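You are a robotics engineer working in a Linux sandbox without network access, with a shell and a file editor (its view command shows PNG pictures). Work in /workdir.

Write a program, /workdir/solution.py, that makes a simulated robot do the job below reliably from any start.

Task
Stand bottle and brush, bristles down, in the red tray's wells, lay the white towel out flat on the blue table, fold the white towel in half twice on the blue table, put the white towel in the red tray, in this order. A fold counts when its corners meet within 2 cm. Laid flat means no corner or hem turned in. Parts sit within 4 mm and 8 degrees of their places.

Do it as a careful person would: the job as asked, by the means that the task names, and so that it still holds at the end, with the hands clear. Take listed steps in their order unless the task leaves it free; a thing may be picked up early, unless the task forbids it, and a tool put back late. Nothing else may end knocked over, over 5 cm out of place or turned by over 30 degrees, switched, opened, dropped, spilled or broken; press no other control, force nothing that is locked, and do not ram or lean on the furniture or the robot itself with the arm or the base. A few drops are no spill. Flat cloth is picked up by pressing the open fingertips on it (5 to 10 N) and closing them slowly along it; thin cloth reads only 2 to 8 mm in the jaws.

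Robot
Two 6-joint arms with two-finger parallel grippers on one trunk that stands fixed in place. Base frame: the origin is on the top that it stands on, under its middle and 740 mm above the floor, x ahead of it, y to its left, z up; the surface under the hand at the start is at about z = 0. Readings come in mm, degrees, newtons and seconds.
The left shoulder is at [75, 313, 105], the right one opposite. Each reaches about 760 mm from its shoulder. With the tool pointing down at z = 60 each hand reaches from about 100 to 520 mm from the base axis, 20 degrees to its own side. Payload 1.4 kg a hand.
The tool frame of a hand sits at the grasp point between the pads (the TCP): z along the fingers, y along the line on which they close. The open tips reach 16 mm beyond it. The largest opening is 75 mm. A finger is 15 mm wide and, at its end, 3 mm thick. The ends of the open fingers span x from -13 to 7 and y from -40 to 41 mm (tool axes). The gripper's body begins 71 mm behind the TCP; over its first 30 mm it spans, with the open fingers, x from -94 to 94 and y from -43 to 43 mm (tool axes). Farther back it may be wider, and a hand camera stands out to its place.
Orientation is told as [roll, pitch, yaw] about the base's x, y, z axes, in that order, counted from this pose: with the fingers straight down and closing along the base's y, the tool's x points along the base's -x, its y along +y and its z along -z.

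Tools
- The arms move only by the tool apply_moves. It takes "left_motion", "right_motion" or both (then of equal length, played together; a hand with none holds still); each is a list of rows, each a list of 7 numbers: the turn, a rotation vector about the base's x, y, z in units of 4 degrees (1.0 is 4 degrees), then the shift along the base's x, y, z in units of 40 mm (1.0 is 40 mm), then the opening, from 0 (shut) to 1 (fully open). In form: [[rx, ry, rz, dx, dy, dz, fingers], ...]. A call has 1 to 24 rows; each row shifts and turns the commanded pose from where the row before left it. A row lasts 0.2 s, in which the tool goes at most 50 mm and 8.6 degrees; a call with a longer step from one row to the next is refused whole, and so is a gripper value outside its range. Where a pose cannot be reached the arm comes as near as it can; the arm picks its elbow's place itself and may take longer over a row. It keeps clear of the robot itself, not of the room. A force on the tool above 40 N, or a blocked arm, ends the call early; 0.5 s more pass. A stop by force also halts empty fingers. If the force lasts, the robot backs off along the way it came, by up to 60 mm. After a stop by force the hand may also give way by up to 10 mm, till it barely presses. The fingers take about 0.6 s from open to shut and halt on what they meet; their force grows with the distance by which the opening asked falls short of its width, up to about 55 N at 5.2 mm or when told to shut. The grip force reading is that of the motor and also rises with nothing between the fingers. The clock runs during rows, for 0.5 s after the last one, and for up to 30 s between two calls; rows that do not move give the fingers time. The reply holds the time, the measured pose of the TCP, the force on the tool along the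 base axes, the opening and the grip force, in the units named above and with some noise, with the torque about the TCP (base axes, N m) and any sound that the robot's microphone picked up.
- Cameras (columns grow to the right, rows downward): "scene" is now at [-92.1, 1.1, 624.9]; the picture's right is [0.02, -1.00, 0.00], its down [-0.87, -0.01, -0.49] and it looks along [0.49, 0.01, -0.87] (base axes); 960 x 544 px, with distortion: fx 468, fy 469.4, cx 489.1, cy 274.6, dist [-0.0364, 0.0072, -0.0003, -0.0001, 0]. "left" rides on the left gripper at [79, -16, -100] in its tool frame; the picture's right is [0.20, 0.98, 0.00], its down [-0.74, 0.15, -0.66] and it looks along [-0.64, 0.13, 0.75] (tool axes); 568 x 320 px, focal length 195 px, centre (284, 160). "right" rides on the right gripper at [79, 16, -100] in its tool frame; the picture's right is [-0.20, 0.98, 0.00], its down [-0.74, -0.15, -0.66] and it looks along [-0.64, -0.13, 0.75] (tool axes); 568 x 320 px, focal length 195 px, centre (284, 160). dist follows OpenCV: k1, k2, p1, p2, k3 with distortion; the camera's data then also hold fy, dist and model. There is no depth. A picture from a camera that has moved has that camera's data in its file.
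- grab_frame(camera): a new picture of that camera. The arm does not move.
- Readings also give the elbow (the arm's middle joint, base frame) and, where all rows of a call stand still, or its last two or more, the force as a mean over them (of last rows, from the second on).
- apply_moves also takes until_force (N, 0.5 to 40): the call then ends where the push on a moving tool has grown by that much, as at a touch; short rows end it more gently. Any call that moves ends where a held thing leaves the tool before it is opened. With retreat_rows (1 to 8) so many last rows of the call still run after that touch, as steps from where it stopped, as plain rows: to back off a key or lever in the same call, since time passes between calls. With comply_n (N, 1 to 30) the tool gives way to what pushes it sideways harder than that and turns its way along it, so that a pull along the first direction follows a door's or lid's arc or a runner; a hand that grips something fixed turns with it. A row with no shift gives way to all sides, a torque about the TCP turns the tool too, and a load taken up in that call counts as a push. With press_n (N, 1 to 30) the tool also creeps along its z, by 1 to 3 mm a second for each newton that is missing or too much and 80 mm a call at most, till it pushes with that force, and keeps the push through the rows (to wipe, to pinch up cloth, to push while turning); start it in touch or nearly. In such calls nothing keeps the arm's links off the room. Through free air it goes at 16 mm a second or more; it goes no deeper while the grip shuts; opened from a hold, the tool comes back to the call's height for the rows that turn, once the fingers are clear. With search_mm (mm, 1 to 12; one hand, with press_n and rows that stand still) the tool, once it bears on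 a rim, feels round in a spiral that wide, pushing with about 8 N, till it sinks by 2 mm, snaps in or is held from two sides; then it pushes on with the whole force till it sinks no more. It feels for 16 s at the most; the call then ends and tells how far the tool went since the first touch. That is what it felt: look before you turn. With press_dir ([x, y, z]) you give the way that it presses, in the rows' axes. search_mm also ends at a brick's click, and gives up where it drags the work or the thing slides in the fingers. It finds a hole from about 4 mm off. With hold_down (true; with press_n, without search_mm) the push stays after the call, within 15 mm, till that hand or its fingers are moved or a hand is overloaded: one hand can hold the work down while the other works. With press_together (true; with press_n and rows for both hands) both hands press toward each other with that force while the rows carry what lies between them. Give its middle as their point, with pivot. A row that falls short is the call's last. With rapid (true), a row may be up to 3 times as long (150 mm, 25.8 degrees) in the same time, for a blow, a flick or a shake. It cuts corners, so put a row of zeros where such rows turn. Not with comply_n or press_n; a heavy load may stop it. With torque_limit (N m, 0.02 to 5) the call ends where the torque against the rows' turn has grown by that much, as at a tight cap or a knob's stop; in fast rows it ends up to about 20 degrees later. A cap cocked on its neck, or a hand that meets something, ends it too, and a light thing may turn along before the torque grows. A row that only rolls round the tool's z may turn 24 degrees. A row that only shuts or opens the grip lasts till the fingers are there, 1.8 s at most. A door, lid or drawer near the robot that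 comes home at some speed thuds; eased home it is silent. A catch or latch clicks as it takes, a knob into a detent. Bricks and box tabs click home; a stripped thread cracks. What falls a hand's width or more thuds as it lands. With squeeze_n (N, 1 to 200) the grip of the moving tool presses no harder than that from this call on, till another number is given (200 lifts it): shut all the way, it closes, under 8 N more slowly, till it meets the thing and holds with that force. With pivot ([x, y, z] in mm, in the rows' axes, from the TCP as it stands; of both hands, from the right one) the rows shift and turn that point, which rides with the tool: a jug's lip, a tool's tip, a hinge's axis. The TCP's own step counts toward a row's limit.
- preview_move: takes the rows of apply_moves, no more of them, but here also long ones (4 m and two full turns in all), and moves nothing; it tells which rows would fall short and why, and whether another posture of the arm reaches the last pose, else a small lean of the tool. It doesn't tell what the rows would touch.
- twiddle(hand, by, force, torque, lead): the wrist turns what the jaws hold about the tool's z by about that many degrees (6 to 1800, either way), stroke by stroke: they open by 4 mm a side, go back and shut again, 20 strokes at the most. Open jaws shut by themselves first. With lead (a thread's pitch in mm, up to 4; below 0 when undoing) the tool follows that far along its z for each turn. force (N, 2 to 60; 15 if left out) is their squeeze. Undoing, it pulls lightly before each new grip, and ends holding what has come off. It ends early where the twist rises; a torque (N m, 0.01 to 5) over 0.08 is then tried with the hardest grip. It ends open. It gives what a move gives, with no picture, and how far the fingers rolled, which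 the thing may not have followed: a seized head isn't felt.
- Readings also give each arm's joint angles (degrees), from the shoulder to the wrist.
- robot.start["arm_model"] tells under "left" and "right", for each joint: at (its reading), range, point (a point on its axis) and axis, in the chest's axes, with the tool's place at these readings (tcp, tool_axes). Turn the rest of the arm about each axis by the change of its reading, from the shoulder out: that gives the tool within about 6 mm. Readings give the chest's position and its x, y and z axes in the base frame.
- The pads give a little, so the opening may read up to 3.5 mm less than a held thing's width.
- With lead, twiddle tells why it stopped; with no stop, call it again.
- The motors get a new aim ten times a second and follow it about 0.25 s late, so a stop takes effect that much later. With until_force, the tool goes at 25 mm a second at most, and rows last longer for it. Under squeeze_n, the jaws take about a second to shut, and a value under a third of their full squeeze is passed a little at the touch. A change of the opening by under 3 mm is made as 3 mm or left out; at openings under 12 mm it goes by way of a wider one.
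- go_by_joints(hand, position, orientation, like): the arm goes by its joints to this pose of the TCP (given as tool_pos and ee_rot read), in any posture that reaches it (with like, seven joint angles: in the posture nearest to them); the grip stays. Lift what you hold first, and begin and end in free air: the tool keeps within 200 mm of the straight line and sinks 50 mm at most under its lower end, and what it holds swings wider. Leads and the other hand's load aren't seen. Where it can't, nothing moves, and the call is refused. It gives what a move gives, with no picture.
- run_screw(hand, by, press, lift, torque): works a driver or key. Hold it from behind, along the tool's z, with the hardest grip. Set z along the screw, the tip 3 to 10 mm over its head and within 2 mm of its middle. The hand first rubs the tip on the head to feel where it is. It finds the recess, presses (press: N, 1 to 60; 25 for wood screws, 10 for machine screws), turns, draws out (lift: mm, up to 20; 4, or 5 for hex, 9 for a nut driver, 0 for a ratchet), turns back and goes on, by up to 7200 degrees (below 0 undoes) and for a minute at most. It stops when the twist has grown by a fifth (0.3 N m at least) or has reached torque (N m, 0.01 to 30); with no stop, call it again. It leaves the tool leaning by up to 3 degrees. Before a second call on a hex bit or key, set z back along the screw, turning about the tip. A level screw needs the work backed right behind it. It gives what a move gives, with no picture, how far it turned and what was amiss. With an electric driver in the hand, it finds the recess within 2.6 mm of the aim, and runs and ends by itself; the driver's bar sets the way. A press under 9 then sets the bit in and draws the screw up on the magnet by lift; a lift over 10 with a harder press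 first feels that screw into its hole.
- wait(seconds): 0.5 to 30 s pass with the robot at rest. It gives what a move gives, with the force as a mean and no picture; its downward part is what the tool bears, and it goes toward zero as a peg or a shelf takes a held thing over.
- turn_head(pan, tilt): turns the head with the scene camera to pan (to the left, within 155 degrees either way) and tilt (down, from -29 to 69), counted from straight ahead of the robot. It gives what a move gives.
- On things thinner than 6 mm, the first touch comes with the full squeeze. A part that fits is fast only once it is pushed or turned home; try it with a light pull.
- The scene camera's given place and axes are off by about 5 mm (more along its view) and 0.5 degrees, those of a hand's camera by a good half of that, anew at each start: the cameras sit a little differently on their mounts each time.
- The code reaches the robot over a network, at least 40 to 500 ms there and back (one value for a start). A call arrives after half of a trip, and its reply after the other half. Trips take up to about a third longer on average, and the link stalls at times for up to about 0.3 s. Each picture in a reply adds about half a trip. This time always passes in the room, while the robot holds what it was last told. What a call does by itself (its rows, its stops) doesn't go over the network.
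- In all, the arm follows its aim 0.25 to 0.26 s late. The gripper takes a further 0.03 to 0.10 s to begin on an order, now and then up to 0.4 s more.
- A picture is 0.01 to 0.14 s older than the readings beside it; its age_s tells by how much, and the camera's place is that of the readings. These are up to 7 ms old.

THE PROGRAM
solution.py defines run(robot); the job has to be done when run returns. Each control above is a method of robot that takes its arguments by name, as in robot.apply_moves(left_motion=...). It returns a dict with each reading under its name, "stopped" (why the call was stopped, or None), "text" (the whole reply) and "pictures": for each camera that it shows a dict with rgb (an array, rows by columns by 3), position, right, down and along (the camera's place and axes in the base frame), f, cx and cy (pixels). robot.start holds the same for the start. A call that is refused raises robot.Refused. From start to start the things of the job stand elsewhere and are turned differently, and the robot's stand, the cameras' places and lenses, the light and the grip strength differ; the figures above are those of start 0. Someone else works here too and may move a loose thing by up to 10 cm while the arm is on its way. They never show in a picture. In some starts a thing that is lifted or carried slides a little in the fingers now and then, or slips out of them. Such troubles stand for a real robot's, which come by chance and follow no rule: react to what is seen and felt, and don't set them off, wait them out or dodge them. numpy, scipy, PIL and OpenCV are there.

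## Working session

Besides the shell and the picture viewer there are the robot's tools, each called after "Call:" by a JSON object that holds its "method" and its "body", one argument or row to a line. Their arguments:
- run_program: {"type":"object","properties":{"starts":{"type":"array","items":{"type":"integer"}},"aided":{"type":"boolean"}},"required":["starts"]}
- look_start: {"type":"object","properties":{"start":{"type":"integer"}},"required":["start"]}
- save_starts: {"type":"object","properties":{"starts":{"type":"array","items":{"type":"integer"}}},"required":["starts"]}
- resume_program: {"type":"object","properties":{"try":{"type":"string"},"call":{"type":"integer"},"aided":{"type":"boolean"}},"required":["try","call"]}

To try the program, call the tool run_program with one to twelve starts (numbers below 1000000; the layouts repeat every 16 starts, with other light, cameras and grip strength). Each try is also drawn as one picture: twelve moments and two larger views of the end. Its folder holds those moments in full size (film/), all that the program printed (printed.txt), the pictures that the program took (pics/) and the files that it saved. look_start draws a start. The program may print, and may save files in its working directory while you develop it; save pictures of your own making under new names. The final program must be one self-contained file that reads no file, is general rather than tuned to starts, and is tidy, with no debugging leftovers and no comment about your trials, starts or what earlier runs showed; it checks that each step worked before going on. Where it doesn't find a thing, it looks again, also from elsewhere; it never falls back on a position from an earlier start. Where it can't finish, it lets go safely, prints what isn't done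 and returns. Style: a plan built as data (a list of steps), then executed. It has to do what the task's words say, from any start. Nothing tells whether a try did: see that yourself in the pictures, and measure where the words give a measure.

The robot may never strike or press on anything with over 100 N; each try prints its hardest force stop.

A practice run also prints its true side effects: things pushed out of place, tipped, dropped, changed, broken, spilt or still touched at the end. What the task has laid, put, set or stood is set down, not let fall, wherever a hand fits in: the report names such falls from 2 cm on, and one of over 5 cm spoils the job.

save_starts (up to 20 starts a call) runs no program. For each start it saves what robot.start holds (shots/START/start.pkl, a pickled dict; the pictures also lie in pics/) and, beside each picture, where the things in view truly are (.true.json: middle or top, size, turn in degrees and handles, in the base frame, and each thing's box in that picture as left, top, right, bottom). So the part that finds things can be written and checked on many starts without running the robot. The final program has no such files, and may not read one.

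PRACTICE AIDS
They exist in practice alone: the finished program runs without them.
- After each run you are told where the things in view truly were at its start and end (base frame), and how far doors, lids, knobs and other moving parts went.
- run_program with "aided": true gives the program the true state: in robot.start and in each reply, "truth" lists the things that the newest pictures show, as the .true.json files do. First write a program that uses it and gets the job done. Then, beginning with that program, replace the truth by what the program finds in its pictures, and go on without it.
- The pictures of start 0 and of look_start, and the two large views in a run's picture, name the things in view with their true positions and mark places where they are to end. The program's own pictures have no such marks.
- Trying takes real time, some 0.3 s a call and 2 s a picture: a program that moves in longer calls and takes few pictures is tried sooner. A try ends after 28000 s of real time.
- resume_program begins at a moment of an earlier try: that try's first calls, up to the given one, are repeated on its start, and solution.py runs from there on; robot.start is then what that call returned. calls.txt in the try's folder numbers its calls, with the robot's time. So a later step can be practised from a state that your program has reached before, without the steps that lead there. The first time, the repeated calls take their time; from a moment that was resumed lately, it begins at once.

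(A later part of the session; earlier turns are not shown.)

```bash
cd /workdir; cat src/a_geom.py src/b_rig.py src/c_view.py
```

```text
from collections import namedtuple
from contextlib import suppress
from itertools import product

import cv2
import numpy as np
from scipy.optimize import least_squares
from scipy.spatial.transform import Rotation

# All lengths are in mm and all angles in degrees, in the robot's base frame.

HANDS = ("left", "right")
UP = np.array([0.0, 0.0, 1.0])
FINGERS_DOWN = np.diag([-1.0, 1.0, -1.0])
FULL_OPENING = 75.0
BETWEEN_TIPS = np.array([-3.0, 0.0, 16.0])
ARM_FOOT = {"left": np.array([60.0, 300.0, 0.0]), "right": np.array([60.0, -300.0, 0.0])}


class Trouble(Exception):
    """A step did not go as it should."""


# ---------------------------------------------------------------- geometry

def at_height(p, z):
    return np.array([p[0], p[1], z], float)


def span(v):
    """Level length of a vector."""
    return float(np.hypot(v[0], v[1]))


def level(v):
    """Level unit vector along v."""
    return at_height(v, 0) / max(span(v), 1e-9)


def left_of(v):
    return np.array([-v[1], v[0], 0.0])


def bearing(v):
    return float(np.degrees(np.arctan2(v[1], v[0])))


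def heading(angle):
    return np.array([np.cos(np.radians(angle)), np.sin(np.radians(angle)), 0.0])


def wrapped(angle, period=360.0):
    return (angle + period / 2) % period - period / 2


def turn(vector):
    return Rotation.from_rotvec(vector, degrees=True).as_matrix()


def turn_between(start, end):
    return Rotation.from_matrix(end @ start.T).as_rotvec(degrees=True)


def facing(yaw):
    """Fingers straight down, the hand's camera looking along the bearing yaw."""
    return turn(UP * yaw) @ FINGERS_DOWN


def yaw_of(rotation):
    return bearing(rotation[:, 1]) - 90


def pointing(rotation, direction, angle):
    """The same tool, leaned so that its fingers point toward a level direction."""
    return turn(-left_of(level(direction)) * angle) @ rotation


def aligning(start, end):
    """The smallest rotation that takes one unit vector to another."""
    axis = np.cross(start, end)
    return turn(axis / max(np.linalg.norm(axis), 1e-9) * np.degrees(np.arccos(np.clip(start @ end, -1, 1))))


def joint_angles(hand, position, rotation):
    """The six joint angles for a tool pose, or None where the arm is too short."""
    upper, fore = 264.0, 252.3
    tool_x, tool_z = rotation[:, 0], rotation[:, 2]
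    knuckle = position - 44.7 * tool_x - 166.0 * tool_z - ARM_FOOT[hand]
    out = level(knuckle)
    pitch = np.arctan2(tool_z @ out, tool_z[2]) % (2 * np.pi)
    wrist = span(knuckle) - 20.0 - 74.1 * np.sin(pitch), knuckle[2] - 105.0 - 74.1 * np.cos(pitch)
    stretch = np.hypot(*wrist)
    if not 60.0 < stretch < 498.0:
        return None
    shoulder = np.arctan2(*wrist) - np.arccos((stretch**2 + upper**2 - fore**2) / (2 * stretch * upper))
    elbow = np.arccos((stretch**2 - upper**2 - fore**2) / (2 * upper * fore)) + np.radians(13.77)
    hinge = np.sin(pitch) * UP - np.cos(pitch) * out
    roll = np.arctan2(np.cross(hinge, tool_x) @ tool_z, -hinge @ tool_x)
    swing = np.arccos(np.clip(-tool_z @ left_of(out), -1, 1))
    return np.degrees([-np.arctan2(out[1], out[0]), shoulder, elbow, pitch - shoulder - elbow, swing, roll])


def reaches(hand, position, rotation):
    angles = joint_angles(hand, position, rotation)
    return angles is not None and bool(np.all(angles > [-140, -80, 5, -82, 10, -114])
                                       and np.all(angles < [165, 110, 168, 82, 170, 114]))


def leaned(hand, position, rotation, direction=None):
    """The rotation with the least lean (away from the arm's foot, unless told) that reaches, or None."""
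    direction = position - ARM_FOOT[hand] if direction is None else direction
    options = (pointing(rotation, direction, angle) for angle in range(80))
    return next((option for option in options if reaches(hand, position, option)), None)


def sag(rotation):
    """How much lower than it reads a hand hangs that has to lean this far to reach out."""
    return 0.44 * np.degrees(np.arccos(np.clip(-rotation[2, 2], -1, 1)))


def within_reach(hand, position, rotation):
    """A rotation near the wanted one with which the hand gets to a position."""
    outward = position - ARM_FOOT[hand]
    easing = turn_between(rotation, pointing(facing(bearing(outward)), outward, 25))
    for share in np.linspace(0, 1, 11):
        found = leaned(hand, position, turn(share * easing) @ rotation)
        if found is not None:
            return found
    raise Trouble(f"the {hand} hand cannot reach {np.round(position)}")



# ---------------------------------------------------------------- the robot

class Rig:
    """The robot, moved from where its readings say that it is."""

    def __init__(self, robot):
        self.robot = robot
        self.now = robot.start
        self.gap = {hand: self.opening(hand) if self.opening(hand) > 12 else 0.0 for hand in HANDS}

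    def position(self, hand):
        return np.array(self.now[hand + "_tool_pos"], float)

    def rotation(self, hand):
        return Rotation.from_euler("xyz", self.now[hand + "_ee_rot"], degrees=True).as_matrix() @ FINGERS_DOWN

    def opening(self, hand):
        return float(self.now[hand + "_opening"])

    def cut_short(self):
        return bool(self.now["stopped"]) or any("out of reach" in key for key in self.now)

    def play(self, steps, **options):
        """Run rows given per hand as (turn, shift, opening); False if they ended early."""
        rows = {hand + "_motion": [[*map(float, np.r_[np.divide(spin, 4), np.divide(shift, 40)]),
                                    float(np.clip(gap / FULL_OPENING, 0, 1))] for spin, shift, gap in own]
                for hand, own in steps.items()}
        for hand, own in steps.items():
            self.gap[hand] = own[-1][2]
        for first in range(0, len(next(iter(rows.values()))), 24):
            self.now = self.robot.apply_moves(**{key: own[first:first + 24] for key, own in rows.items()}, **options)
            if self.cut_short():
                return False
        return True

    def move(self, paths, pace=35.0, gap=None, **options):
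        """Take one or both hands through lists of (position, rotation), leaning where the reach needs it."""
        last = {hand: (self.position(hand), self.rotation(hand)) for hand in paths}
        sent = dict(last)
        steps = {hand: [] for hand in paths}
        for goals in zip(*paths.values()):
            legs = {hand: (np.asarray(p, float) - last[hand][0], turn_between(last[hand][1], r))
                    for hand, (p, r) in zip(paths, goals)}
            count = max(int(np.ceil(max(np.linalg.norm(shift) / pace, np.linalg.norm(spin) / 7.0, 1e-6)))
                        for shift, spin in legs.values())
            for _ in range(count):
                rows = {}
                for hand, (shift, spin) in legs.items():
                    p, r = last[hand] = last[hand][0] + shift / count, turn(spin / count) @ last[hand][1]
                    r = within_reach(hand, p, r)
                    rows[hand] = turn_between(sent[hand][1], r), p - sent[hand][0]
                    sent[hand] = p, r
                parts = max(int(np.linalg.norm(spin) / 8.2) + 1 for spin, _ in rows.values())
                for hand, (spin, shift) in rows.items():
                    steps[hand] += [(spin / parts, shift / parts, self.gap[hand] if gap is None else gap)] * parts
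        return self.play(steps, **options)

    def go(self, hand, position, rotation=None, **options):
        return self.move({hand: [(position, self.rotation(hand) if rotation is None else rotation)]}, **options)

    def shift(self, hands, *steps, **options):
        """Take the hands through the same steps one after the other."""
        return self.move({hand: [(self.position(hand) + way, self.rotation(hand)) for way in np.cumsum(steps, 0)]
                          for hand in hands}, **options)

    def travel(self, goals, height=185.0, gap=None):
        """Rise, swing round the arms' feet clear of all that stands, and come down at (position, rotation)."""
        paths = {}
        for hand, (position, rotation) in goals.items():
            ends = [(self.position(hand), self.rotation(hand)), (np.asarray(position, float), rotation)]
            polar = np.array([[span(p - ARM_FOOT[hand]), bearing(p - ARM_FOOT[hand]),
                               wrapped(yaw_of(r) - bearing(p - ARM_FOOT[hand])), max(p[2], height)] for p, r in ends])
            paths[hand] = [(at_height(ends[0][0], polar[0, 3]), ends[0][1])]
            for share in np.arange(1, 6) / 5:
                radius, angle, roll, z = polar[0] + share * (polar[1] - polar[0])
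                tilt = sum(weight * turn_between(facing(yaw_of(r)), r) @ facing(yaw_of(r))
                           for weight, (_, r) in zip((1 - share, share), ends))
                paths[hand].append((ARM_FOOT[hand] + radius * heading(angle) + z * UP, facing(angle + roll) @ turn(tilt)))
            paths[hand].append(ends[1])
        arrived = self.move(paths, pace=45, gap=gap)
        short = max(np.linalg.norm(goal[0] - self.position(hand)) for hand, goal in goals.items())
        if not arrived and (self.now["stopped"] or short > 25):
            raise Trouble("an arm was stopped on its way")

    def nudge(self, shifts, pace=20.0, **options):
        """Shift the hands' commands as they are, without turning the tools."""
        count = int(max(np.linalg.norm(shift) for shift in shifts.values()) / pace) + 1
        return self.play({hand: [(0 * UP, np.divide(shift, count), self.gap[hand])] * count
                          for hand, shift in shifts.items()}, **options)

    def settle(self, goals, within=1.5):
        """Take up what the soft joints trail behind their goals."""
        for _ in range(4):
            misses = {hand: goal - self.position(hand) for hand, goal in goals.items()}
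            misses = {hand: miss for hand, miss in misses.items() if np.linalg.norm(miss) > within}
            if not misses:
                break
            self.nudge(misses)

    def fingertips(self, hand):
        return self.position(hand) + self.rotation(hand) @ BETWEEN_TIPS

    def fingers(self, hands, gap, rows=1, **options):
        return self.play({hand: [(0 * UP, 0 * UP, self.gap[hand] + (gap - self.gap[hand]) * (row + 1) / rows)
                                 for row in range(rows)] for hand in hands}, **options)

    def press(self, hands, force, rows=7, **options):
        self.play({hand: [(0 * UP, 0 * UP, self.gap[hand])] * rows for hand in hands},
                  press_n=force, press_dir=[0, 0, -1], **options)

    def bear_down(self, hand, force, floor=0.0, rows=8):
        """Press until the tool sinks no more, or has come down to a height."""
        for _ in range(8):
            height = self.position(hand)[2]
            self.press([hand], force, rows)
            if self.position(hand)[2] > height - 2 or self.position(hand)[2] < floor:
                break

    def lift_off(self, hands, rise=6.0):
        """Rise out of a press until the tools really move."""
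        goals = {hand: self.position(hand)[2] + rise for hand in hands}
        for _ in range(6):
            low = {hand: UP * (goal - self.position(hand)[2] + 6) for hand, goal in goals.items()
                   if self.position(hand)[2] < goal - 1}
            if not low:
                break
            self.nudge(low)

    def withdraw(self, hands):
        """Open the fingers where they are and rise; an arm that is at a joint's end rises by its joints."""
        for hand in hands:
            self.fingers([hand], 50, rows=2, squeeze_n=200)
            goal = self.position(hand) + 70 * UP
            if not self.go(hand, goal, pace=20) and self.position(hand)[2] < goal[2] - 35:
                rotation = within_reach(hand, goal + 50 * UP, facing(bearing(goal - ARM_FOOT[hand]))) @ FINGERS_DOWN
                with suppress(self.robot.Refused):
                    self.now = self.robot.go_by_joints(
                        hand=hand, position=(goal + 50 * UP).tolist(),
                        orientation=Rotation.from_matrix(rotation).as_euler("xyz", degrees=True).tolist())


def still_holding(rig, hands, thing="towel"):
    if any(rig.opening(hand) < 0.7 for hand in hands):
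        raise Trouble(f"the {thing} is not in the fingers")
# ---------------------------------------------------------------- pictures

class View:
    """A picture with its camera's place, its colours taken relative to the blue table's."""

    def __init__(self, picture, shift=0.0):
        self.rgb = cv2.GaussianBlur(np.asarray(picture["rgb"], np.float32), (0, 0), 0.6)
        self.origin = np.array(picture["position"], float) + shift
        self.axes = np.array([picture["right"], picture["down"], picture["along"]], float)
        self.focal = np.array([picture["f"], picture.get("fy", picture["f"])], float)
        self.centre = np.array([picture["cx"], picture["cy"]], float) - 0.5
        self.distortion = np.array(picture.get("dist", np.zeros(5)), float)

        logs = np.log(self.rgb + 4)
        smooth = cv2.blur(logs, (7, 7)).reshape(-1, 3)
        smooth = smooth[(smooth[:, 1] > 3.6) & (smooth[:, 2] - smooth[:, 1] > -0.1)]
        blueness = smooth[:, 2] - smooth[:, 0]
        table = smooth[blueness > max(np.percentile(blueness, 95) - 0.15, 0.1)] if len(smooth) else smooth
        logs -= np.median(table, 0) if len(table) > 500 else np.float32([4.62, 4.79, 4.92])
        self.red, self.light, self.blue = logs[..., 0] - logs[..., 1], logs[..., 1], logs[..., 2] - logs[..., 1]
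        self.colour = np.dstack([self.red, self.blue, 0.4 * self.light])

    def mask(self, kind):
        red, blue, light = self.red, self.blue, self.light
        if kind == "table":
            found = (abs(red - blue) < 0.2) & (abs(red + blue) < 0.25) & (light > -0.9)
        elif kind == "white":
            found = (red - blue > 0.18) & (red - blue < 0.62) & (red > 0) & (red < 0.33) & (light > -0.35)
        elif kind == "red":
            found = (red > 0.6) & (red + blue > 0.25)
        elif kind == "green":
            found = (red < -0.15) & (blue < -0.3)
        else:
            found = (red > 0.25) & (blue < -0.35) & (red + blue < 0.25)
        return found.astype(np.float32)

    def project(self, points):
        local = (np.asarray(points, float) - self.origin) @ self.axes.T
        depth = np.maximum(local[..., 2], 1.0)
        x, y = local[..., 0] / depth, local[..., 1] / depth
        k1, k2, p1, p2, k3 = self.distortion
        r2 = np.minimum(x * x + y * y, 3.0)
        gain = 1 + r2 * (k1 + r2 * (k2 + r2 * k3))
        bent = [x * gain + 2 * p1 * x * y + p2 * (r2 + 2 * x * x), y * gain + 2 * p2 * x * y + p1 * (r2 + 2 * y * y)]
        return np.stack(bent, -1) * self.focal + self.centre

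    def on_plane(self, pixels, z):
        flat = (np.asarray(pixels, float) - self.centre) / self.focal
        straight = cv2.undistortPoints(flat.reshape(-1, 1, 2), np.eye(3), self.distortion).reshape(flat.shape)
        rays = straight @ self.axes[:2] + self.axes[2]
        return self.origin + rays * (z - self.origin[2]) / np.minimum(rays[..., 2:], -1e-3)

    def shows(self, pixels, margin):
        return np.all((pixels > margin) & (pixels < np.array(self.rgb.shape[1::-1]) - margin), -1)


def sample(image, pixels):
    """Interpolated values of an image at a two-dimensional array of pixels; zero outside it."""
    pixels = np.clip(pixels, -1e4, 1e4).astype(np.float32)
    return cv2.remap(image, pixels[..., 0], pixels[..., 1], cv2.INTER_LINEAR)


def grid(low, high, step, z):
    """Points of a level grid, x along the rows and y along the columns."""
    x, y = np.meshgrid(np.arange(low[0], high[0], step), np.arange(low[1], high[1], step))
    return np.dstack([x, y, np.full(x.shape, float(z))])
```

```bash
cd /workdir; cat src/d_shapes.py src/e_find.py src/f_cell.py
```

```text
# ---------------------------------------------------------------- shapes of the hard things

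def ring(radius, z, centre=(0, 0), count=24):
    return np.array([radius * heading(angle) + at_height(centre, z) for angle in np.arange(count) * 360 / count])


def rectangle(half_x, half_y, z, centre=(0, 0)):
    return np.array([[1, 1, 0], [-1, 1, 0], [-1, -1, 0], [1, -1, 0]]) * [half_x, half_y, 0] + at_height(centre, z)


def along_loop(points, pixels, spacing):
    """Evenly spaced points on a closed line, and the line's normals in the picture."""
    sides = np.roll(pixels, -1, 0) - pixels
    lengths = np.clip(np.linalg.norm(sides, axis=1), 1e-6, 1000)
    ends = np.cumsum(lengths)
    marks = np.arange(spacing / 2, ends[-1], spacing)
    side = np.searchsorted(ends, marks)
    rest = ((ends[side] - marks) / lengths[side])[:, None]
    return (points[side] * rest + np.roll(points, -1, 0)[side] * (1 - rest),
            sides[side][:, ::-1] * [1, -1] / lengths[side, None])


class Solid:
    """A thing made of convex pieces, known by its outline."""

    def __init__(self, *pieces):
        self.pieces = [np.vstack(piece) for piece in pieces]

    def edges(self, view, position, rotation):
        hulls = []
        for piece in self.pieces:
            points = piece @ rotation.T + position
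            pixels = view.project(points).astype(np.float32)
            order = cv2.convexHull(pixels, returnPoints=False)[:, 0]
            hulls.append((points[order], pixels[order]))
        hulls.sort(key=lambda hull: np.linalg.norm(hull[0].mean(0) - view.origin))
        edges = []
        for rank, hull in enumerate(hulls):
            points, normals = along_loop(*hull, 2.0)
            free = [all(cv2.pointPolygonTest(nearer, tuple(pixel), False) < 0 for _, nearer in hulls[:rank])
                    for pixel in view.project(points) + 0.7 * normals]
            edges.append((points[free], normals[free]))
        return tuple(map(np.vstack, zip(*edges)))

    @staticmethod
    def contrast(view, strips):
        colour = sample(view.colour, strips)
        step = np.roll(colour, 2, 1) + np.roll(colour, 3, 1) - np.roll(colour, -2, 1) - np.roll(colour, -3, 1)
        return np.linalg.norm(step, axis=2) / 2 * (np.roll(colour[..., 0], 3, 1) < 0.85)


class Ridges:
    """A red thing known by the bright tops of its walls."""

    def __init__(self, *loops):
        self.loops = loops

    def edges(self, view, position, rotation):
        loops = [loop @ rotation.T + position for loop in self.loops]
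        loops = [along_loop(loop, loop[:, :2], 3.0) for loop in loops]
        points, across = map(np.vstack, zip(*loops))
        lengthwise = view.project(points + np.c_[-across[:, 1], across[:, 0], 0 * across[:, 0]]) - view.project(points)
        return points, lengthwise[:, ::-1] * [1, -1] / np.maximum(np.linalg.norm(lengthwise, axis=1), 1e-6)[:, None]

    @staticmethod
    def contrast(view, strips):
        red = sample(view.rgb[..., 0], strips)
        sides = np.maximum(np.roll(red, 5, 1), np.roll(red, -5, 1)) + (np.roll(red, 5, 1) + np.roll(red, -5, 1)) / 2
        return 2 * np.maximum(red - sides / 2, 0) / (red + 10) * (sample(view.red, strips) > 0.5)


BOTTLE = Solid([ring(19, 0), ring(19, 74), ring(8.5, 93)], [ring(10.5, 94), ring(10.5, 108)],
               [ring(3.5, 108), ring(1.8, 124)])
BRUSH = Solid([rectangle(15, 11, 0), rectangle(15, 11, 20)], [rectangle(17, 13, 20), rectangle(17, 13, 32)],
              [ring(7.5, 32), ring(7.5, 62)], [ring(7.5, 62), ring(10.7, 96), ring(7.8, 106)])
FINGER = np.array([[7.7, 0, 10.4], [7.7, 2, 10.4], [-7.3, 0, 10.4], [4.7, 0, -45.6], [4.7, 17, -45.6], [-54.3, 0, -45.6]])
ROUND_WELL, SQUARE_WELL = np.array([-44.8, 131.0, 4.0]), np.array([44.9, 131.0, 4.0])
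TRAY = Ridges(np.vstack([ring(11.6, 35, corner)[np.arange(6 * i, 6 * i + 7) % 24]
                         for i, corner in enumerate(rectangle(86.6, 151.6, 0))]),
              np.array([[-95, 98.6, 32.6], [95, 98.6, 32.6]]),
              ring(21.9, 29.6, ROUND_WELL), rectangle(19.1, 15.1, 23.8, SQUARE_WELL))


def fit_shape(view, shape, position, rotation, pivot, slack, widths=(8, 6, 4, 3, 2, 1.5, 1.5)):
    """Move a shape onto its edges in a picture.

    slack is how far it is expected to be turned about the pivot (degrees) and shifted (mm), per base axis.
    Returns its position, its rotation and the share of its edges that the picture confirms.
    """
    offsets = np.arange(-2 * widths[0] - 3, 2 * widths[0] + 3.1, 0.5)
    change, confirmed = np.zeros(6), 0.0
    for width in widths:
        spin = turn(change[:3])
        points, normals = shape.edges(view, spin @ (position - pivot) + pivot + change[3:], spin @ rotation)
        seen = view.shows(view.project(points), 6)
        points, normals = points[seen], normals[seen]
        if len(points) < 12:
            return position, rotation, 0.0
        pixels = view.project(points)
        contrast = shape.contrast(view, pixels[:, None] + offsets[:, None] * normals[:, None])
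        belief = (np.minimum(contrast, 0.3 + 0.3 * contrast) ** 3 * np.exp(-0.5 * (offsets / width) ** 2)
                  * (abs(offsets) < 2 * widths[0]))
        belief *= abs(offsets - offsets[belief.argmax(1), None]) < 1.6
        found = belief @ offsets / (belief.sum(1) + 1e-12)
        weight = np.clip(contrast[np.arange(len(points)), belief.argmax(1)] / 0.25, 0, 1) ** 2
        moves = [np.cross(np.radians(axis), points - pivot - change[3:]) for axis in np.eye(3)] + list(np.eye(3))
        effect = np.array([np.sum((view.project(points + move) - pixels) * normals, 1) for move in moves]).T
        step = np.zeros(6)
        for _ in range(6):
            trust = weight / (1 + ((found - effect @ step) / (0.3 * width)) ** 2) / (1 + 0.25 * width ** 2)
            step = np.linalg.solve(effect.T @ (effect * trust[:, None]) + np.diag(1 / np.square(slack)),
                                   effect.T @ (trust * found) - change / np.square(slack))
        change += step
        confirmed = float(np.mean(weight * np.exp(-(found - effect @ step) ** 2)))
    spin = turn(change[:3])
    return spin @ (position - pivot) + pivot + change[3:], spin @ rotation, confirmed


# ---------------------------------------------------------------- finding things

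# A standing part is taken at its grip, a fallen one at its top.
Part = namedtuple("Part", "name shape height yaws colour colour_heights grip_height grip_width "
                          "top_colour top_height top_width well rim")
PARTS = {"bottle": Part("bottle", BOTTLE, 124, (0,), "green", (12, 35, 55, 75), 66, 37,
                        "white", 102, 21, ROUND_WELL, 29.6),
         "brush": Part("brush", BRUSH, 106, (0, 45, 90, 135), "wood", (26, 42, 58), 90, 19.6,
                       "wood", 95, 20, SQUARE_WELL, 23.8)}


def blobs(mask, smallest):
    """The connected patches of a mask, the largest first."""
    _, labels, stats, _ = cv2.connectedComponentsWithStats(mask.astype(np.uint8))
    return [labels == i + 1 for i in np.argsort(-stats[1:, 4]) if stats[i + 1, 4] >= smallest]


def camera_offset(view, position, rotation, opening):
    """How far a hand's camera is from its given place (tool axes), judged by where it sees the fingers."""
    fingers = Solid(*([(FINGER + [0, opening / 2, 0]) * [1, side, 1]] for side in (1, -1)))
    seen, _, confirmed = fit_shape(view, fingers, position, rotation, position, [0.01] * 3 + [3] * 3)
    return rotation.T @ (position - seen) if confirmed > 0.2 else np.zeros(3)


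def find_table(view):
    """The blue table's corners with the least and with the greatest x and y."""
    points = grid((0, -900), (900, 900), 2.0, 0)
    patches = blobs(cv2.medianBlur(sample(view.mask("table"), view.project(points)), 5) > 0.5, 20000)
    if not patches:
        return None
    top = patches[0]
    far = np.percentile([points[0, row, 0].max() for row in top if row.any()], 60)
    sides = np.percentile([points[column, 0, 1][[0, -1]] for column in top.T if column.any()], [15, 85], axis=0)
    return np.array([[0.0, sides[0, 0]], [far, sides[1, 1]]])


def table_area(view, table, margin):
    """The part of a picture that has the blue table behind it, by its colour or by its known place."""
    pixels = grid((0, 0), view.red.shape[::-1], 1, 0)[..., :2]
    area = over_table(view.on_plane(pixels, 0), table, margin).astype(np.uint8)
    patches = blobs(cv2.medianBlur(view.mask("table") * (view.red < view.blue + 0.12), 5), 2500)
    if patches:
        cv2.fillConvexPoly(area, cv2.convexHull(np.argwhere(np.any(patches, 0))[:, ::-1].astype(np.int32)), 1)
    return cv2.erode(area, np.ones((3, 3)))


def over_table(points, table, margin):
    return np.all((points[..., :2] > table[0] + margin) & (points[..., :2] < table[1] - margin), -1)


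def find_tray(view):
    """The tray's place and its turn about the upright, from the scene camera."""
    fits = []
    for patch in blobs(view.mask("red"), 1500)[:1]:
        outline = view.on_plane(np.argwhere(patch)[::3, ::-1], 22)[:, :2]
        middle, sides, angle = cv2.minAreaRect(outline.astype(np.float32))
        middle = at_height(middle, 0)
        for yaw in angle + 90 * (sides[0] > sides[1]) + np.array([0, 180]):
            fits.append(fit_shape(view, TRAY, middle, turn(UP * yaw), middle, [0.3, 0.3, 3, 12, 12, 1],
                                  (10, 8, 6, 4, 3, 2, 1.5, 1.5)))
    if not fits or max(fit[2] for fit in fits) < 0.4:
        return None
    position, rotation, _ = max(fits, key=lambda fit: fit[2])
    return at_height(position, 0), turn(UP * bearing(rotation[:, 0]))


def find_standing(view, part, table, tilt_slack):
    """Foot and rotation of the bottle or the brush where it stands on the table, and how well they fit."""
    mask = view.mask(part.colour) * table_area(view, table, 5 + 15 * tilt_slack)
    fits = []
    for patch in blobs(cv2.morphologyEx(mask.astype(np.uint8), cv2.MORPH_OPEN, np.ones((4, 4))), 16)[:3]:
        for z in part.colour_heights:
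            spot = view.on_plane(np.argwhere(patch).mean(0)[::-1], z)
            for yaw in part.yaws:
                fits.append(fit_shape(view, part.shape, at_height(spot, 0), turn(UP * yaw), at_height(spot, 90),
                                      [tilt_slack, tilt_slack, 25, 15, 15, 2]))
    return max((fit for fit in fits if fit[2] > 0.45 and over_table(fit[0], table, 0)), key=lambda fit: fit[2], default=None)


def find_fallen(view, part, table, tilt_slack, tray):
    """The same for a part that lies flat, even on the next table, or leans on the tray."""
    mask = view.mask(part.colour) * table_area(view, table + [[0, 0], [0, 350]], 5 + 15 * tilt_slack)
    patches = blobs(cv2.morphologyEx(mask.astype(np.uint8), cv2.MORPH_OPEN, np.ones((4, 4))), 30)
    if not patches:
        return None
    pixels = np.argwhere(np.any([patch for patch in patches if patch.sum() > 0.2 * patches[0].sum()], 0))[:, ::-1]
    spot = view.on_plane(np.argwhere(patches[0]).mean(0)[::-1], 30)
    pixels = pixels[np.linalg.norm(view.on_plane(pixels, 30) - spot, axis=1) < 100]
    middle, fits = np.array(cv2.minAreaRect(pixels.astype(np.float32))[0]), []
    top_colour = cv2.dilate(view.mask(part.top_colour), np.ones((3, 3)))
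    postures = [(90, 0, tilt_slack + 0.5)]
    if np.all(abs((spot - tray[0]) @ tray[1]) < [165, 230, 100]):
        postures += [(85, 22, 6), (68, 5, 8), (45, 10, 10), (22, 15, 10)]
    for (tilt, floor, slack), angle, yaw, height in product(postures, range(0, 360, 20), part.yaws[::2], (44, 58)):
        rotation = turn(left_of(heading(angle)) * tilt) @ turn(UP * (angle + yaw))
        centre = view.on_plane(middle, floor + height * rotation[2, 2] + 16 * np.sin(np.radians(tilt)))
        foot, rotation, confirmed = fit_shape(view, part.shape, centre - height * rotation[:, 2], rotation, centre,
                                              [slack, slack, 10, 10, 10, 2 + slack / 2])
        top = sample(top_colour, view.project(foot + part.top_height * rotation[None, None, :, 2])).item()
        fits.append((foot, rotation, confirmed - 0.06 * bool(floor) - 0.25 * (1 - top)))
    return max((fit for fit in fits if fit[2] > 0.45), key=lambda fit: fit[2], default=None)
# ---------------------------------------------------------------- the workplace

class Cell:
    """The robot with its cameras, and what it has last seen of the table and the tray."""

    def __init__(self, robot):
        self.robot, self.rig = robot, Rig(robot)
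        self.camera_offsets = {hand: camera_offset(View(robot.start["pictures"][hand]), self.rig.position(hand),
                                                   self.rig.rotation(hand), self.rig.opening(hand)) for hand in HANDS}
        self.table = self.tray = None
        self.head = None
        self.towel_was = None
        self.tray_shift = np.zeros(3)

    def look(self, camera):
        picture = self.robot.grab_frame(camera=camera)["pictures"][camera]
        return View(picture, self.rig.rotation(camera) @ self.camera_offsets[camera] if camera in HANDS else 0.0)

    def park(self, hands=HANDS):
        """Swing the arms out to the sides, where they hide nothing."""
        goals = {hand: (ARM_FOOT[hand] + radius * heading(angle) + 190 * UP, facing(angle))
                 for hand, radius, angle in (("left", 350, 92), ("right", 460, -94)) if hand in hands}
        goals = {hand: goal for hand, goal in goals.items() if span(goal[0] - self.rig.position(hand)) > 30}
        if goals:
            self.rig.travel(goals)

    def survey(self, finder, name, park=True):
        """What finder makes of the scene camera's picture; the head turns elsewhere while it finds nothing."""
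        if park:
            self.park()
        for head in ((0, 55), (25, 45), (-25, 45), (0, 66)):
            if head != self.head:
                self.robot.turn_head(pan=head[0], tilt=head[1])
                self.head = head
            view = self.look("scene")
            if self.table is None:
                self.table = find_table(view)
            self.tray = find_tray(view) or self.tray
            found = finder(view) if self.table is not None and self.tray else None
            if found is not None:
                return found
        raise Trouble(f"the {name} is not to be seen")

    def in_tray(self, point):
        return self.tray[0] + self.tray[1] @ point

    def from_tray(self, points):
        return (points - self.tray[0]) @ self.tray[1]
```

```bash
cd /workdir; cat src/g_parts.py src/z_plan.py
```

```text
# ---------------------------------------------------------------- bottle and brush

# Balls (x, y, z, radius) that cover the left hand with its camera, in the tool's axes.
HAND_BALLS = np.array([[x, side * y, z, radius] for side in (1, -1) for x, y, z, radius in (
    (-3, 40, 6, 11), (-8, 44, -18, 15), (-32, 44, -24, 14), (-10, 50, -52, 19), (-45, 50, -52, 19),
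    (-78, 50, -58, 17), (-20, 22, -94, 24), (-70, 22, -94, 24))] + [[90, -16, -110, 26], [45, -8, -128, 22]])
SHOULDER_BALLS = np.array([[60, 300, 60, 45], [70, 300, 115, 55]])


def part_balls(part, foot):
    return np.array([[*(foot + UP * z), radius] for z, radius in ((18, 23), (45, 21), (70, 20), (part.height - 12, 13))])


def clearance(poses, obstacles, held=None):
    """The least gap between the left hand (and a part that it holds upright) and the obstacles along a path."""
    least = 100.0
    for (start, rotation), (end, last_rotation) in zip(poses, poses[1:]):
        for share in np.linspace(0, 1, 12):
            position = start + share * (end - start)
            turned = turn(share * turn_between(rotation, last_rotation)) @ rotation
            if not reaches("left", position, pointing(turned, position - ARM_FOOT["left"], 8)) \
                    and not reaches("left", position, turned):
                return -100.0
            balls = np.c_[HAND_BALLS[:, :3] @ turned.T + position, HAND_BALLS[:, 3]]
            if held:
                balls = np.vstack([balls, part_balls(held, position - UP * held.grip_height)])
            gaps = np.linalg.norm(balls[:, None, :3] - obstacles[:, :3], axis=2) - balls[:, 3:] - obstacles[:, 3]
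            least = min(least, gaps.min(initial=least))
    return least


def carrying_path(cell, part, start, rotation, part_yaw, obstacles):
    """The clearest way from a grip to just over the part's well, and its clearance.

    It runs high enough for a part that slides down in the fingers to pass over the tray's wall.
    """
    goal = cell.in_tray(part.well) + UP * (part.grip_height + 38)
    yaw = yaw_of(rotation)
    if len(part.yaws) > 1:
        fitting = wrapped(bearing(cell.tray[1][:, 0]) - part_yaw, 180)
        spins = [fitting, fitting - 180 * np.sign(fitting)]
    else:
        spins = [bearing(goal - ARM_FOOT["left"]) + side - yaw for side in (0, 35, -35, 55, -55)]
    best = -np.inf, None, None
    for spin in spins:
        end = turn(UP * spin) @ rotation
        for rise, back, aside in ((85, 0, 0), (85, 80, 0), (85, 80, 70), (85, 80, -70), (145, 80, 0)):
            lifted = start + UP * rise
            via = lifted - back * heading(yaw) + aside * heading(yaw + 90)
            over = at_height(goal, lifted[2])
            path = [(start, rotation), (start + UP * 85, rotation), (via, rotation),
                    ((via + over) / 2, turn(UP * spin / 2) @ rotation), (over, end), (goal, end)]
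            gap = clearance(path + [(goal - UP * 38, end)], obstacles, part)
            merit = min(gap, 18) - (rise + back + abs(aside)) / 60 - abs(spin) / 90
            if merit > best[0]:
                best = merit, path[1:], gap
    return best[1:]


def choose_grip(cell, part, foot, part_yaw, obstacles):
    """A hand rotation that reaches the part and its well and keeps clear of the other part."""
    point = foot + UP * part.grip_height
    radial = bearing(point - ARM_FOOT["left"])
    best = -np.inf, None
    for aside in (0, 25, -25, 50, -50):
        upright = facing(radial + aside)
        least = next((lean for lean in range(10, 60, 3)
                      if reaches("left", point + UP * 25, pointing(upright, heading(radial + aside), lean))), None)
        for lean in (max(least, 20), least) if least else ():
            rotation = pointing(upright, heading(radial + aside), lean)
            gap = min(clearance([(point - 85 * rotation[:, 2], rotation), (point, rotation)], obstacles),
                      carrying_path(cell, part, point, rotation, part_yaw, obstacles)[1])
            if min(gap, 15) > best[0]:
                best = min(gap, 15), rotation
            if gap >= 15:
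                return rotation
    if best[0] < 0:
        raise Trouble(f"no hand fits to the {part.name}")
    return best[1]


def grip_from_above(point, axis):
    """A hand rotation that closes across a fallen part at a point, the fingers pointing to its foot if they can."""
    for yaw, lean, most in ((bearing(axis), 0, 25), (bearing(-axis), 28, 50), (bearing(axis), 0, 50)):
        rotation = leaned("left", point + 50 * UP, pointing(facing(yaw), heading(yaw), lean))
        if rotation is not None and -rotation[2, 2] > np.cos(np.radians(most)):
            return rotation
    raise Trouble("it lies out of reach")


def find_part(cell, view, part, tilt_slack, down=False):
    """Foot and rotation of a part, whether it stands or has fallen; down tells that it was last seen fallen."""
    standing = find_standing(view, part, cell.table, tilt_slack)
    to_beat = standing[2] + (-0.25 if down else 0.06) if standing else 0.0
    fallen = find_fallen(view, part, cell.table, tilt_slack, cell.tray) if to_beat < 0.71 else None
    best = fallen if fallen and fallen[2] > to_beat else standing
    NOTE('find', part.name, standing and round(standing[2], 2), fallen and (round(fallen[2], 2), fallen[0], fallen[1][:, 2] * 100))  #D
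    return best and best[:2]


def has_fallen(foot, rotation):
    return rotation[2, 2] < 0.97 or foot[2] > 20


def refit_part(view, part, foot, rotation, swings=()):
    """The part near where it was thought to be; it may have slid a little, or swung by one of these turns."""
    pivot = foot + rotation[:, 2] * part.grip_height
    across = view.axes[0]
    starts = [(0 * UP, -slide * rotation[:, 2]) for slide in (0, 9, 22, 35, 48)]
    starts += [(swing, 0 * UP) for swing in (9 * across, -9 * across, *swings)]
    fits = [fit_shape(view, part.shape, pivot + shift + turn(spin) @ (foot - pivot), turn(spin) @ rotation,
                      pivot + shift, [3, 3, 5, 3, 3, 3], (6, 4, 3, 2, 1.5, 1.5)) for spin, shift in starts]
    best = max(fits, key=lambda fit: fit[2])
    best = fits[0] if fits[0][2] > best[2] - 0.06 else best
    if best[2] < 0.35:
        raise Trouble(f"the {part.name} is not where it should be")
    return best[:2]


def refit_tray(cell, view, last):
    """The tray as the left hand's camera sees it, sought from where it last saw it and round its known place."""
    guesses = [last] + [(cell.tray[0] + shift, cell.tray[1]) for shift in [*ring(12, 0, count=5), *ring(25, 0, count=8)]]
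    fits = [fit_shape(view, TRAY, *guess, cell.rig.position("left"), [4, 4, 4, 8, 8, 5], (14, 10, 8, 6, 4, 3, 2, 1.5, 1.5))
            for guess in guesses]
    wells = (ROUND_WELL + SQUARE_WELL) / 2
    strays = [span(fit[0] + fit[1] @ wells - cell.in_tray(wells)) for fit in fits]
    (position, rotation, confirmed), stray = max(zip(fits, strays), key=lambda pair: pair[0][2] - pair[1] / 200)
    NOTE('tray fit', round(confirmed, 2), round(stray, 1))  #D
    if confirmed < 0.3 or stray > 40:
        raise Trouble("the tray is not where it was")
    return position, rotation


def settle_quarter_turn(part, sightings):
    """The last sighting's rotation, or that turned by a quarter where all the pictures together fit it better."""
    options = [turn(UP * yaw) for yaw in ((0, 90) if len(part.yaws) > 1 else (0,))]
    scores = [sum(fit_shape(view, part.shape, foot, rotation @ option, foot + rotation[:, 2] * part.grip_height,
                            [2, 2, 8, 3, 3, 3], (4, 3, 2, 1.5, 1.5))[2] for view, foot, rotation in sightings)
              for option in options]
    NOTE('quarter', np.round(scores, 2).tolist())  #D
    return sightings[-1][2] @ options[int(np.argmax(scores))]


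def approach_part(cell, part, foot, rotation, obstacles):
    """Hover before the part until the hand's camera finds it where it was expected; gives that sighting."""
    for _ in range(4):
        if has_fallen(foot, rotation):
            aim, back, gap = foot + rotation[:, 2] * part.height / 2, 145, 46
            grip = grip_from_above(foot + rotation[:, 2] * part.top_height, rotation[:, 2])
            grip = within_reach("left", aim - back * grip[:, 2], grip)
        else:
            aim, back, gap = foot + rotation[:, 2] * part.grip_height, 85, FULL_OPENING
            grip = choose_grip(cell, part, foot, bearing(rotation[:, 0]), obstacles)
        cell.rig.travel({"left": (aim - back * grip[:, 2], grip)}, gap=gap)
        view = cell.look("left")
        seen = find_part(cell, view, part, 3.0, has_fallen(foot, rotation))
        if seen is None:
            break
        if span(seen[0] - foot) < 30 and seen[1][:, 2] @ rotation[:, 2] > 0.9 \
                and has_fallen(*seen) == has_fallen(foot, rotation):
            return view, *seen
        foot, rotation = seen
    raise Trouble(f"the {part.name} is no longer there")


def straddle_part(cell, part, sighting, short=0.0, within=(3.5, 1.5, 4)):
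    """Bring the open fingers squarely to both sides of the part, short of its axis; gives the last sighting."""
    rig, sightings = cell.rig, [sighting]
    for _ in range(5):
        _, foot, rotation = sightings[-1]
        axis, (_, closing, fingers) = rotation[:, 2], rig.rotation("left").T
        point = foot + axis * part.grip_height - short * fingers
        miss = rig.rotation("left").T @ (point - rig.position("left"))
        NOTE('straddle', miss, round(closing @ axis, 2))  #D
        if np.all(abs(miss) < within) and abs(closing @ axis) < 0.05:
            break
        square = np.cross(np.cross(axis, closing), axis)
        rig.go("left", point, aligning(closing, square / np.linalg.norm(square)) @ rig.rotation("left"), pace=20)
        rig.settle({"left": point}, 1.0)
        view = cell.look("left")
        sightings.append((view, *refit_part(view, part, foot, rotation)))
    return *sightings[-1][:2], settle_quarter_turn(part, sightings)


def turn_upright(cell, part, rotation):
    """Stand a part held across its top in the tray, and bring the hand over it while the grip is slack.

    The place and the way that the hand leans are those in which the arm can lean far. Gives foot and rotation.
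    """
    rig, held = cell.rig, cell.rig.rotation("left").T @ rotation
    spot, away, yaw, most = ([-70, -125, 4], heading(0), 0, 70) if held[0, 2] < 0 else ([60, -125, 4], heading(-118), 62, 48)
    foot = cell.in_tray(spot)
    slanted = pointing(facing(yaw), away, min(np.degrees(np.arccos(-held[2, 2])), most))
    top = foot + slanted @ held[:, 2] * part.grip_height
    rig.travel({"left": (top + 20 * away + 55 * UP, slanted)}, height=175 + 75 * rotation[2, 2])
    rig.go("left", top + 14 * UP, pace=10, until_force=12)
    rig.bear_down("left", 2, rows=4)
    SHOW('stood', ['left'])  #D
    rig.fingers(["left"], 0, rows=2, squeeze_n=4)
    rig.go("left", foot + UP * part.grip_height, pointing(facing(yaw), heading(yaw), 10), pace=6)
    SHOW('swung', ['left'])  #D
    rig.fingers(["left"], 0, rows=4, squeeze_n=200)
    rig.shift(["left"], 40 * UP, pace=15)
    still_holding(rig, ["left"], part.name)
    rotation = rig.rotation("left") @ held
    return refit_part(cell.look("left"), part, rig.position("left") - UP * part.grip_height,
                      aligning(rotation[:, 2], UP) @ rotation, [angle * left_of(away) for angle in (-20, 20, 35)])


def grasp_part(cell, part, sighting):
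    """Take the part, upright; gives the part with the grip that holds it, and its foot and rotation in the tool's axes."""
    rig = cell.rig
    if has_fallen(*sighting[1:]):
        part = part._replace(grip_height=part.top_height, grip_width=part.top_width)
        sighting = straddle_part(cell, part, straddle_part(cell, part, sighting, 55, (12, 12, 12)), 24, (2.5, 2.5, 3))
        rig.nudge({"left": 17 * rig.rotation("left")[:, 2]}, pace=6)
        rig.fingers(["left"], part.grip_width + 12)
        rig.fingers(["left"], 0, rows=4, squeeze_n=200)
        SHOW('taken', ['left'])  #D
        still_holding(rig, ["left"], part.name)
        part = part._replace(grip_height=part.top_height + 7)
        foot, rotation = turn_upright(cell, part, sighting[2])
        NOTE('hangs', foot, rotation[:, 2] * 100)  #D
    else:
        _, foot, rotation = straddle_part(cell, part, sighting)
        rig.fingers(["left"], part.grip_width + 12)
        rig.fingers(["left"], 0, rows=4, squeeze_n=200)
        rig.fingers(["left"], 0, rows=3)
        if abs(rig.opening("left") - part.grip_width) > 3:
            raise Trouble(f"the {part.name} does not sit straight in the fingers")
        foot, rotation = refit_part(cell.look("left"), part, foot, rotation)
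    return part, (rig.rotation("left").T @ (foot - rig.position("left")), rig.rotation("left").T @ rotation)


def carry_part(rig, part, path):
    """Follow a path; a part that has slid in the fingers and was caught again is carried on."""
    for pose in path:
        arrived = rig.go("left", *pose, pace=30)
        still_holding(rig, ["left"], part.name)
        if not arrived and not ("left the tool" in str(rig.now["stopped"]) and rig.go("left", *pose, pace=30)):
            raise Trouble(f"the {part.name} was stopped on its way")


def seat_part(cell, part, held):
    """Lower the held part into its well, guided by the hand's camera."""
    rig, (origin, tray), on_rim, presses = cell.rig, cell.tray, False, 0
    for _ in range(12):
        still_holding(rig, ["left"], part.name)
        view, hand, tool = cell.look("left"), rig.position("left"), rig.rotation("left")
        origin, tray = refit_tray(cell, view, (origin, tray))
        foot, rotation = refit_part(view, part, hand + tool @ held[0], tool @ held[1])
        height = (foot - origin) @ tray[:, 2]
        if on_rim and abs(height - part.rim) < 6:
            ray = foot - view.origin
            foot = foot + ray * (part.rim - height) / (ray @ tray[:, 2])
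        held = tool.T @ (foot - hand), tool.T @ rotation

        to_base = cell.tray[1] @ tray.T
        tilt = turn_between(np.eye(3), aligning(to_base @ rotation[:, 2], UP))
        twist = -wrapped(bearing(tray.T @ rotation[:, 0]), 180) if len(part.yaws) > 1 else 0.0
        spin = tilt * (np.linalg.norm(tilt) > 6) + UP * twist * (abs(twist) > 3)
        miss = to_base @ (origin + tray @ at_height(part.well, part.rim + 4) - foot)
        NOTE('seat', part.name, presses, on_rim, round(height, 1), miss, tilt, round(twist, 1))  #D
        if on_rim:
            rig.lift_off(["left"], 4)
        lever = to_base @ (hand - foot)
        goal = hand + miss + turn(spin) @ lever - lever
        if spin.any():
            rig.go("left", goal, turn(spin) @ tool, pace=15)
        rig.settle({"left": goal}, 0.8)
        on_rim = not spin.any() and span(miss) < (8 if on_rim else 3.5)
        if on_rim:
            height, presses = rig.position("left")[2], presses + 1
            if presses > 2:
                rig.press(["left"], 5, rows=8, search_mm=5)
                NOTE('search', rig.now['text'][:400])  #D
            rig.bear_down("left", 5)
            NOTE('sunk', height - rig.position("left")[2])  #D
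            if height - rig.position("left")[2] > part.rim - 9:
                return
    raise Trouble(f"the {part.name} does not go into its well")


def standing_in_well(cell, view, part):
    foot = cell.in_tray(part.well)
    seen, rotation, confirmed = fit_shape(view, part.shape, foot, cell.tray[1], foot, [2, 2, 2, 3, 3, 2], (3, 2, 1.5, 1.5))
    NOTE('in well', part.name, seen - foot, round(confirmed, 2))  #D
    return confirmed > 0.4 and np.linalg.norm(seen - foot) < 8 and rotation[2, 2] > 0.99


def stand_part(cell, name):
    rig, part = cell.rig, PARTS[name]
    other, = (other for other in PARTS.values() if other is not part)

    def locate(view):
        found = find_part(cell, view, part, 0.3)
        return found and (found, find_standing(view, other, cell.table, 0.3))

    try:
        found, standing = cell.survey(locate, name)
    except Trouble:
        rig.travel({"left": (ARM_FOOT["left"] + 380 * heading(-45) + 220 * UP, facing(-45))}, height=220)
        found, standing = cell.survey(locate, name, park=False)
    obstacles = np.vstack([SHOULDER_BALLS, part_balls(other, standing[0] if standing else cell.in_tray(other.well))])
    part, held = grasp_part(cell, part, approach_part(cell, part, *found, obstacles))
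    path, _ = carrying_path(cell, part, at_height(rig.position("left"), part.grip_height), rig.rotation("left"),
                            bearing(rig.rotation("left") @ held[1][:, 0]), obstacles)
    carry_part(rig, part, path[:-1])
    if rig.opening("left") > part.grip_width - 4:
        carry_part(rig, part, path[-1:])
    try:
        seat_part(cell, part, held)
    except Trouble:
        carry_part(rig, part, path[-2::-1])
        raise
    cell.tray_shift = at_height(rig.position("left") - cell.in_tray(part.well), 0)
    NOTE('tray shift', cell.tray_shift)  #D
    rig.fingers(["left"], part.grip_width + 22, rows=2, squeeze_n=200)
    rig.go("left", rig.position("left") - 85 * rig.rotation("left")[:, 2], pace=20)


def part_stands(cell, name):
    return cell.survey(lambda view: standing_in_well(cell, view, PARTS[name]), "tray")




# ---------------------------------------------------------------- the plan

# A step that builds on the one before is tried again only while that one's result still holds.
Step = namedtuple("Step", "name act worked tries builds_on_last")
PLAN = [
    Step("stand the bottle in its well",
         lambda cell: stand_part(cell, "bottle"), lambda cell: part_stands(cell, "bottle"), 8, False),
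    Step("stand the brush in its well",
         lambda cell: stand_part(cell, "brush"), lambda cell: part_stands(cell, "brush"), 8, False),
    Step("lay the towel out flat", flatten_towel, towel_lies_flat, 12, False),
    Step("fold the towel in half",
         fold_away, lambda cell: folded_to(cell, TOWEL_LENGTH, TOWEL_WIDTH / 2), 4, True),
    Step("draw the folded towel in line with the tray", draw_strip, strip_in_line, 5, True),
    Step("fold the towel in half again",
         fold_across, lambda cell: folded_to(cell, TOWEL_LENGTH / 2, TOWEL_WIDTH / 2), 4, True),
    Step("put the towel in the tray", stow_towel, towel_in_tray, 3, False),
]


def let_go(cell):
    """Set down whatever the hands hold, and take them away."""
    rig = cell.rig
    for hand in HANDS:
        if rig.gap[hand] == 0:
            rig.fingers([hand], 0, rows=2)
            if rig.opening(hand) > 12:
                rig.bear_down(hand, 4, floor=45)
            elif rig.opening(hand) > 0.7:
                rig.go(hand, at_height(rig.position(hand), 40), pace=10, until_force=12)
    rig.withdraw([hand for hand in HANDS if rig.gap[hand] == 0 or rig.position(hand)[2] < 170])


def attempt(cell, step):
    try:
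        NOTE('STEP', step.act.__name__); _WATCH[0] = step.name.split()[2] if 'stand' in step.name else 'towel'  #D
        step.act(cell)
    except (Trouble, cell.robot.Refused) as trouble:
        print(f"{step.name}: {trouble}")
        SHOW('trouble')  #D
        with suppress(Trouble, cell.robot.Refused):
            let_go(cell)


def holds(cell, step):
    try:
        return step.worked(cell)
    except (Trouble, cell.robot.Refused) as trouble:
        print(f"{step.name}: {trouble}")
        return False


def can_begin(cell, index):
    return not PLAN[index].builds_on_last or holds(cell, PLAN[index - 1])


def run(robot):
    cell, index, tries_left = Cell(robot), 0, [step.tries for step in PLAN]
    while index < len(PLAN) and tries_left[index]:
        tries_left[index] -= 1
        attempt(cell, PLAN[index])
        NOTE('CHECK', PLAN[index].name)  #D
        if holds(cell, PLAN[index]):
            index += 1
        elif not can_begin(cell, index):
            if not can_begin(cell, index - 1):
                break
            index -= 1
    if index < len(PLAN):
        print("Not done:", "; ".join(step.name for step in PLAN[index:]))
    NOTE('STEP end'); cell.look('scene')  #D
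```

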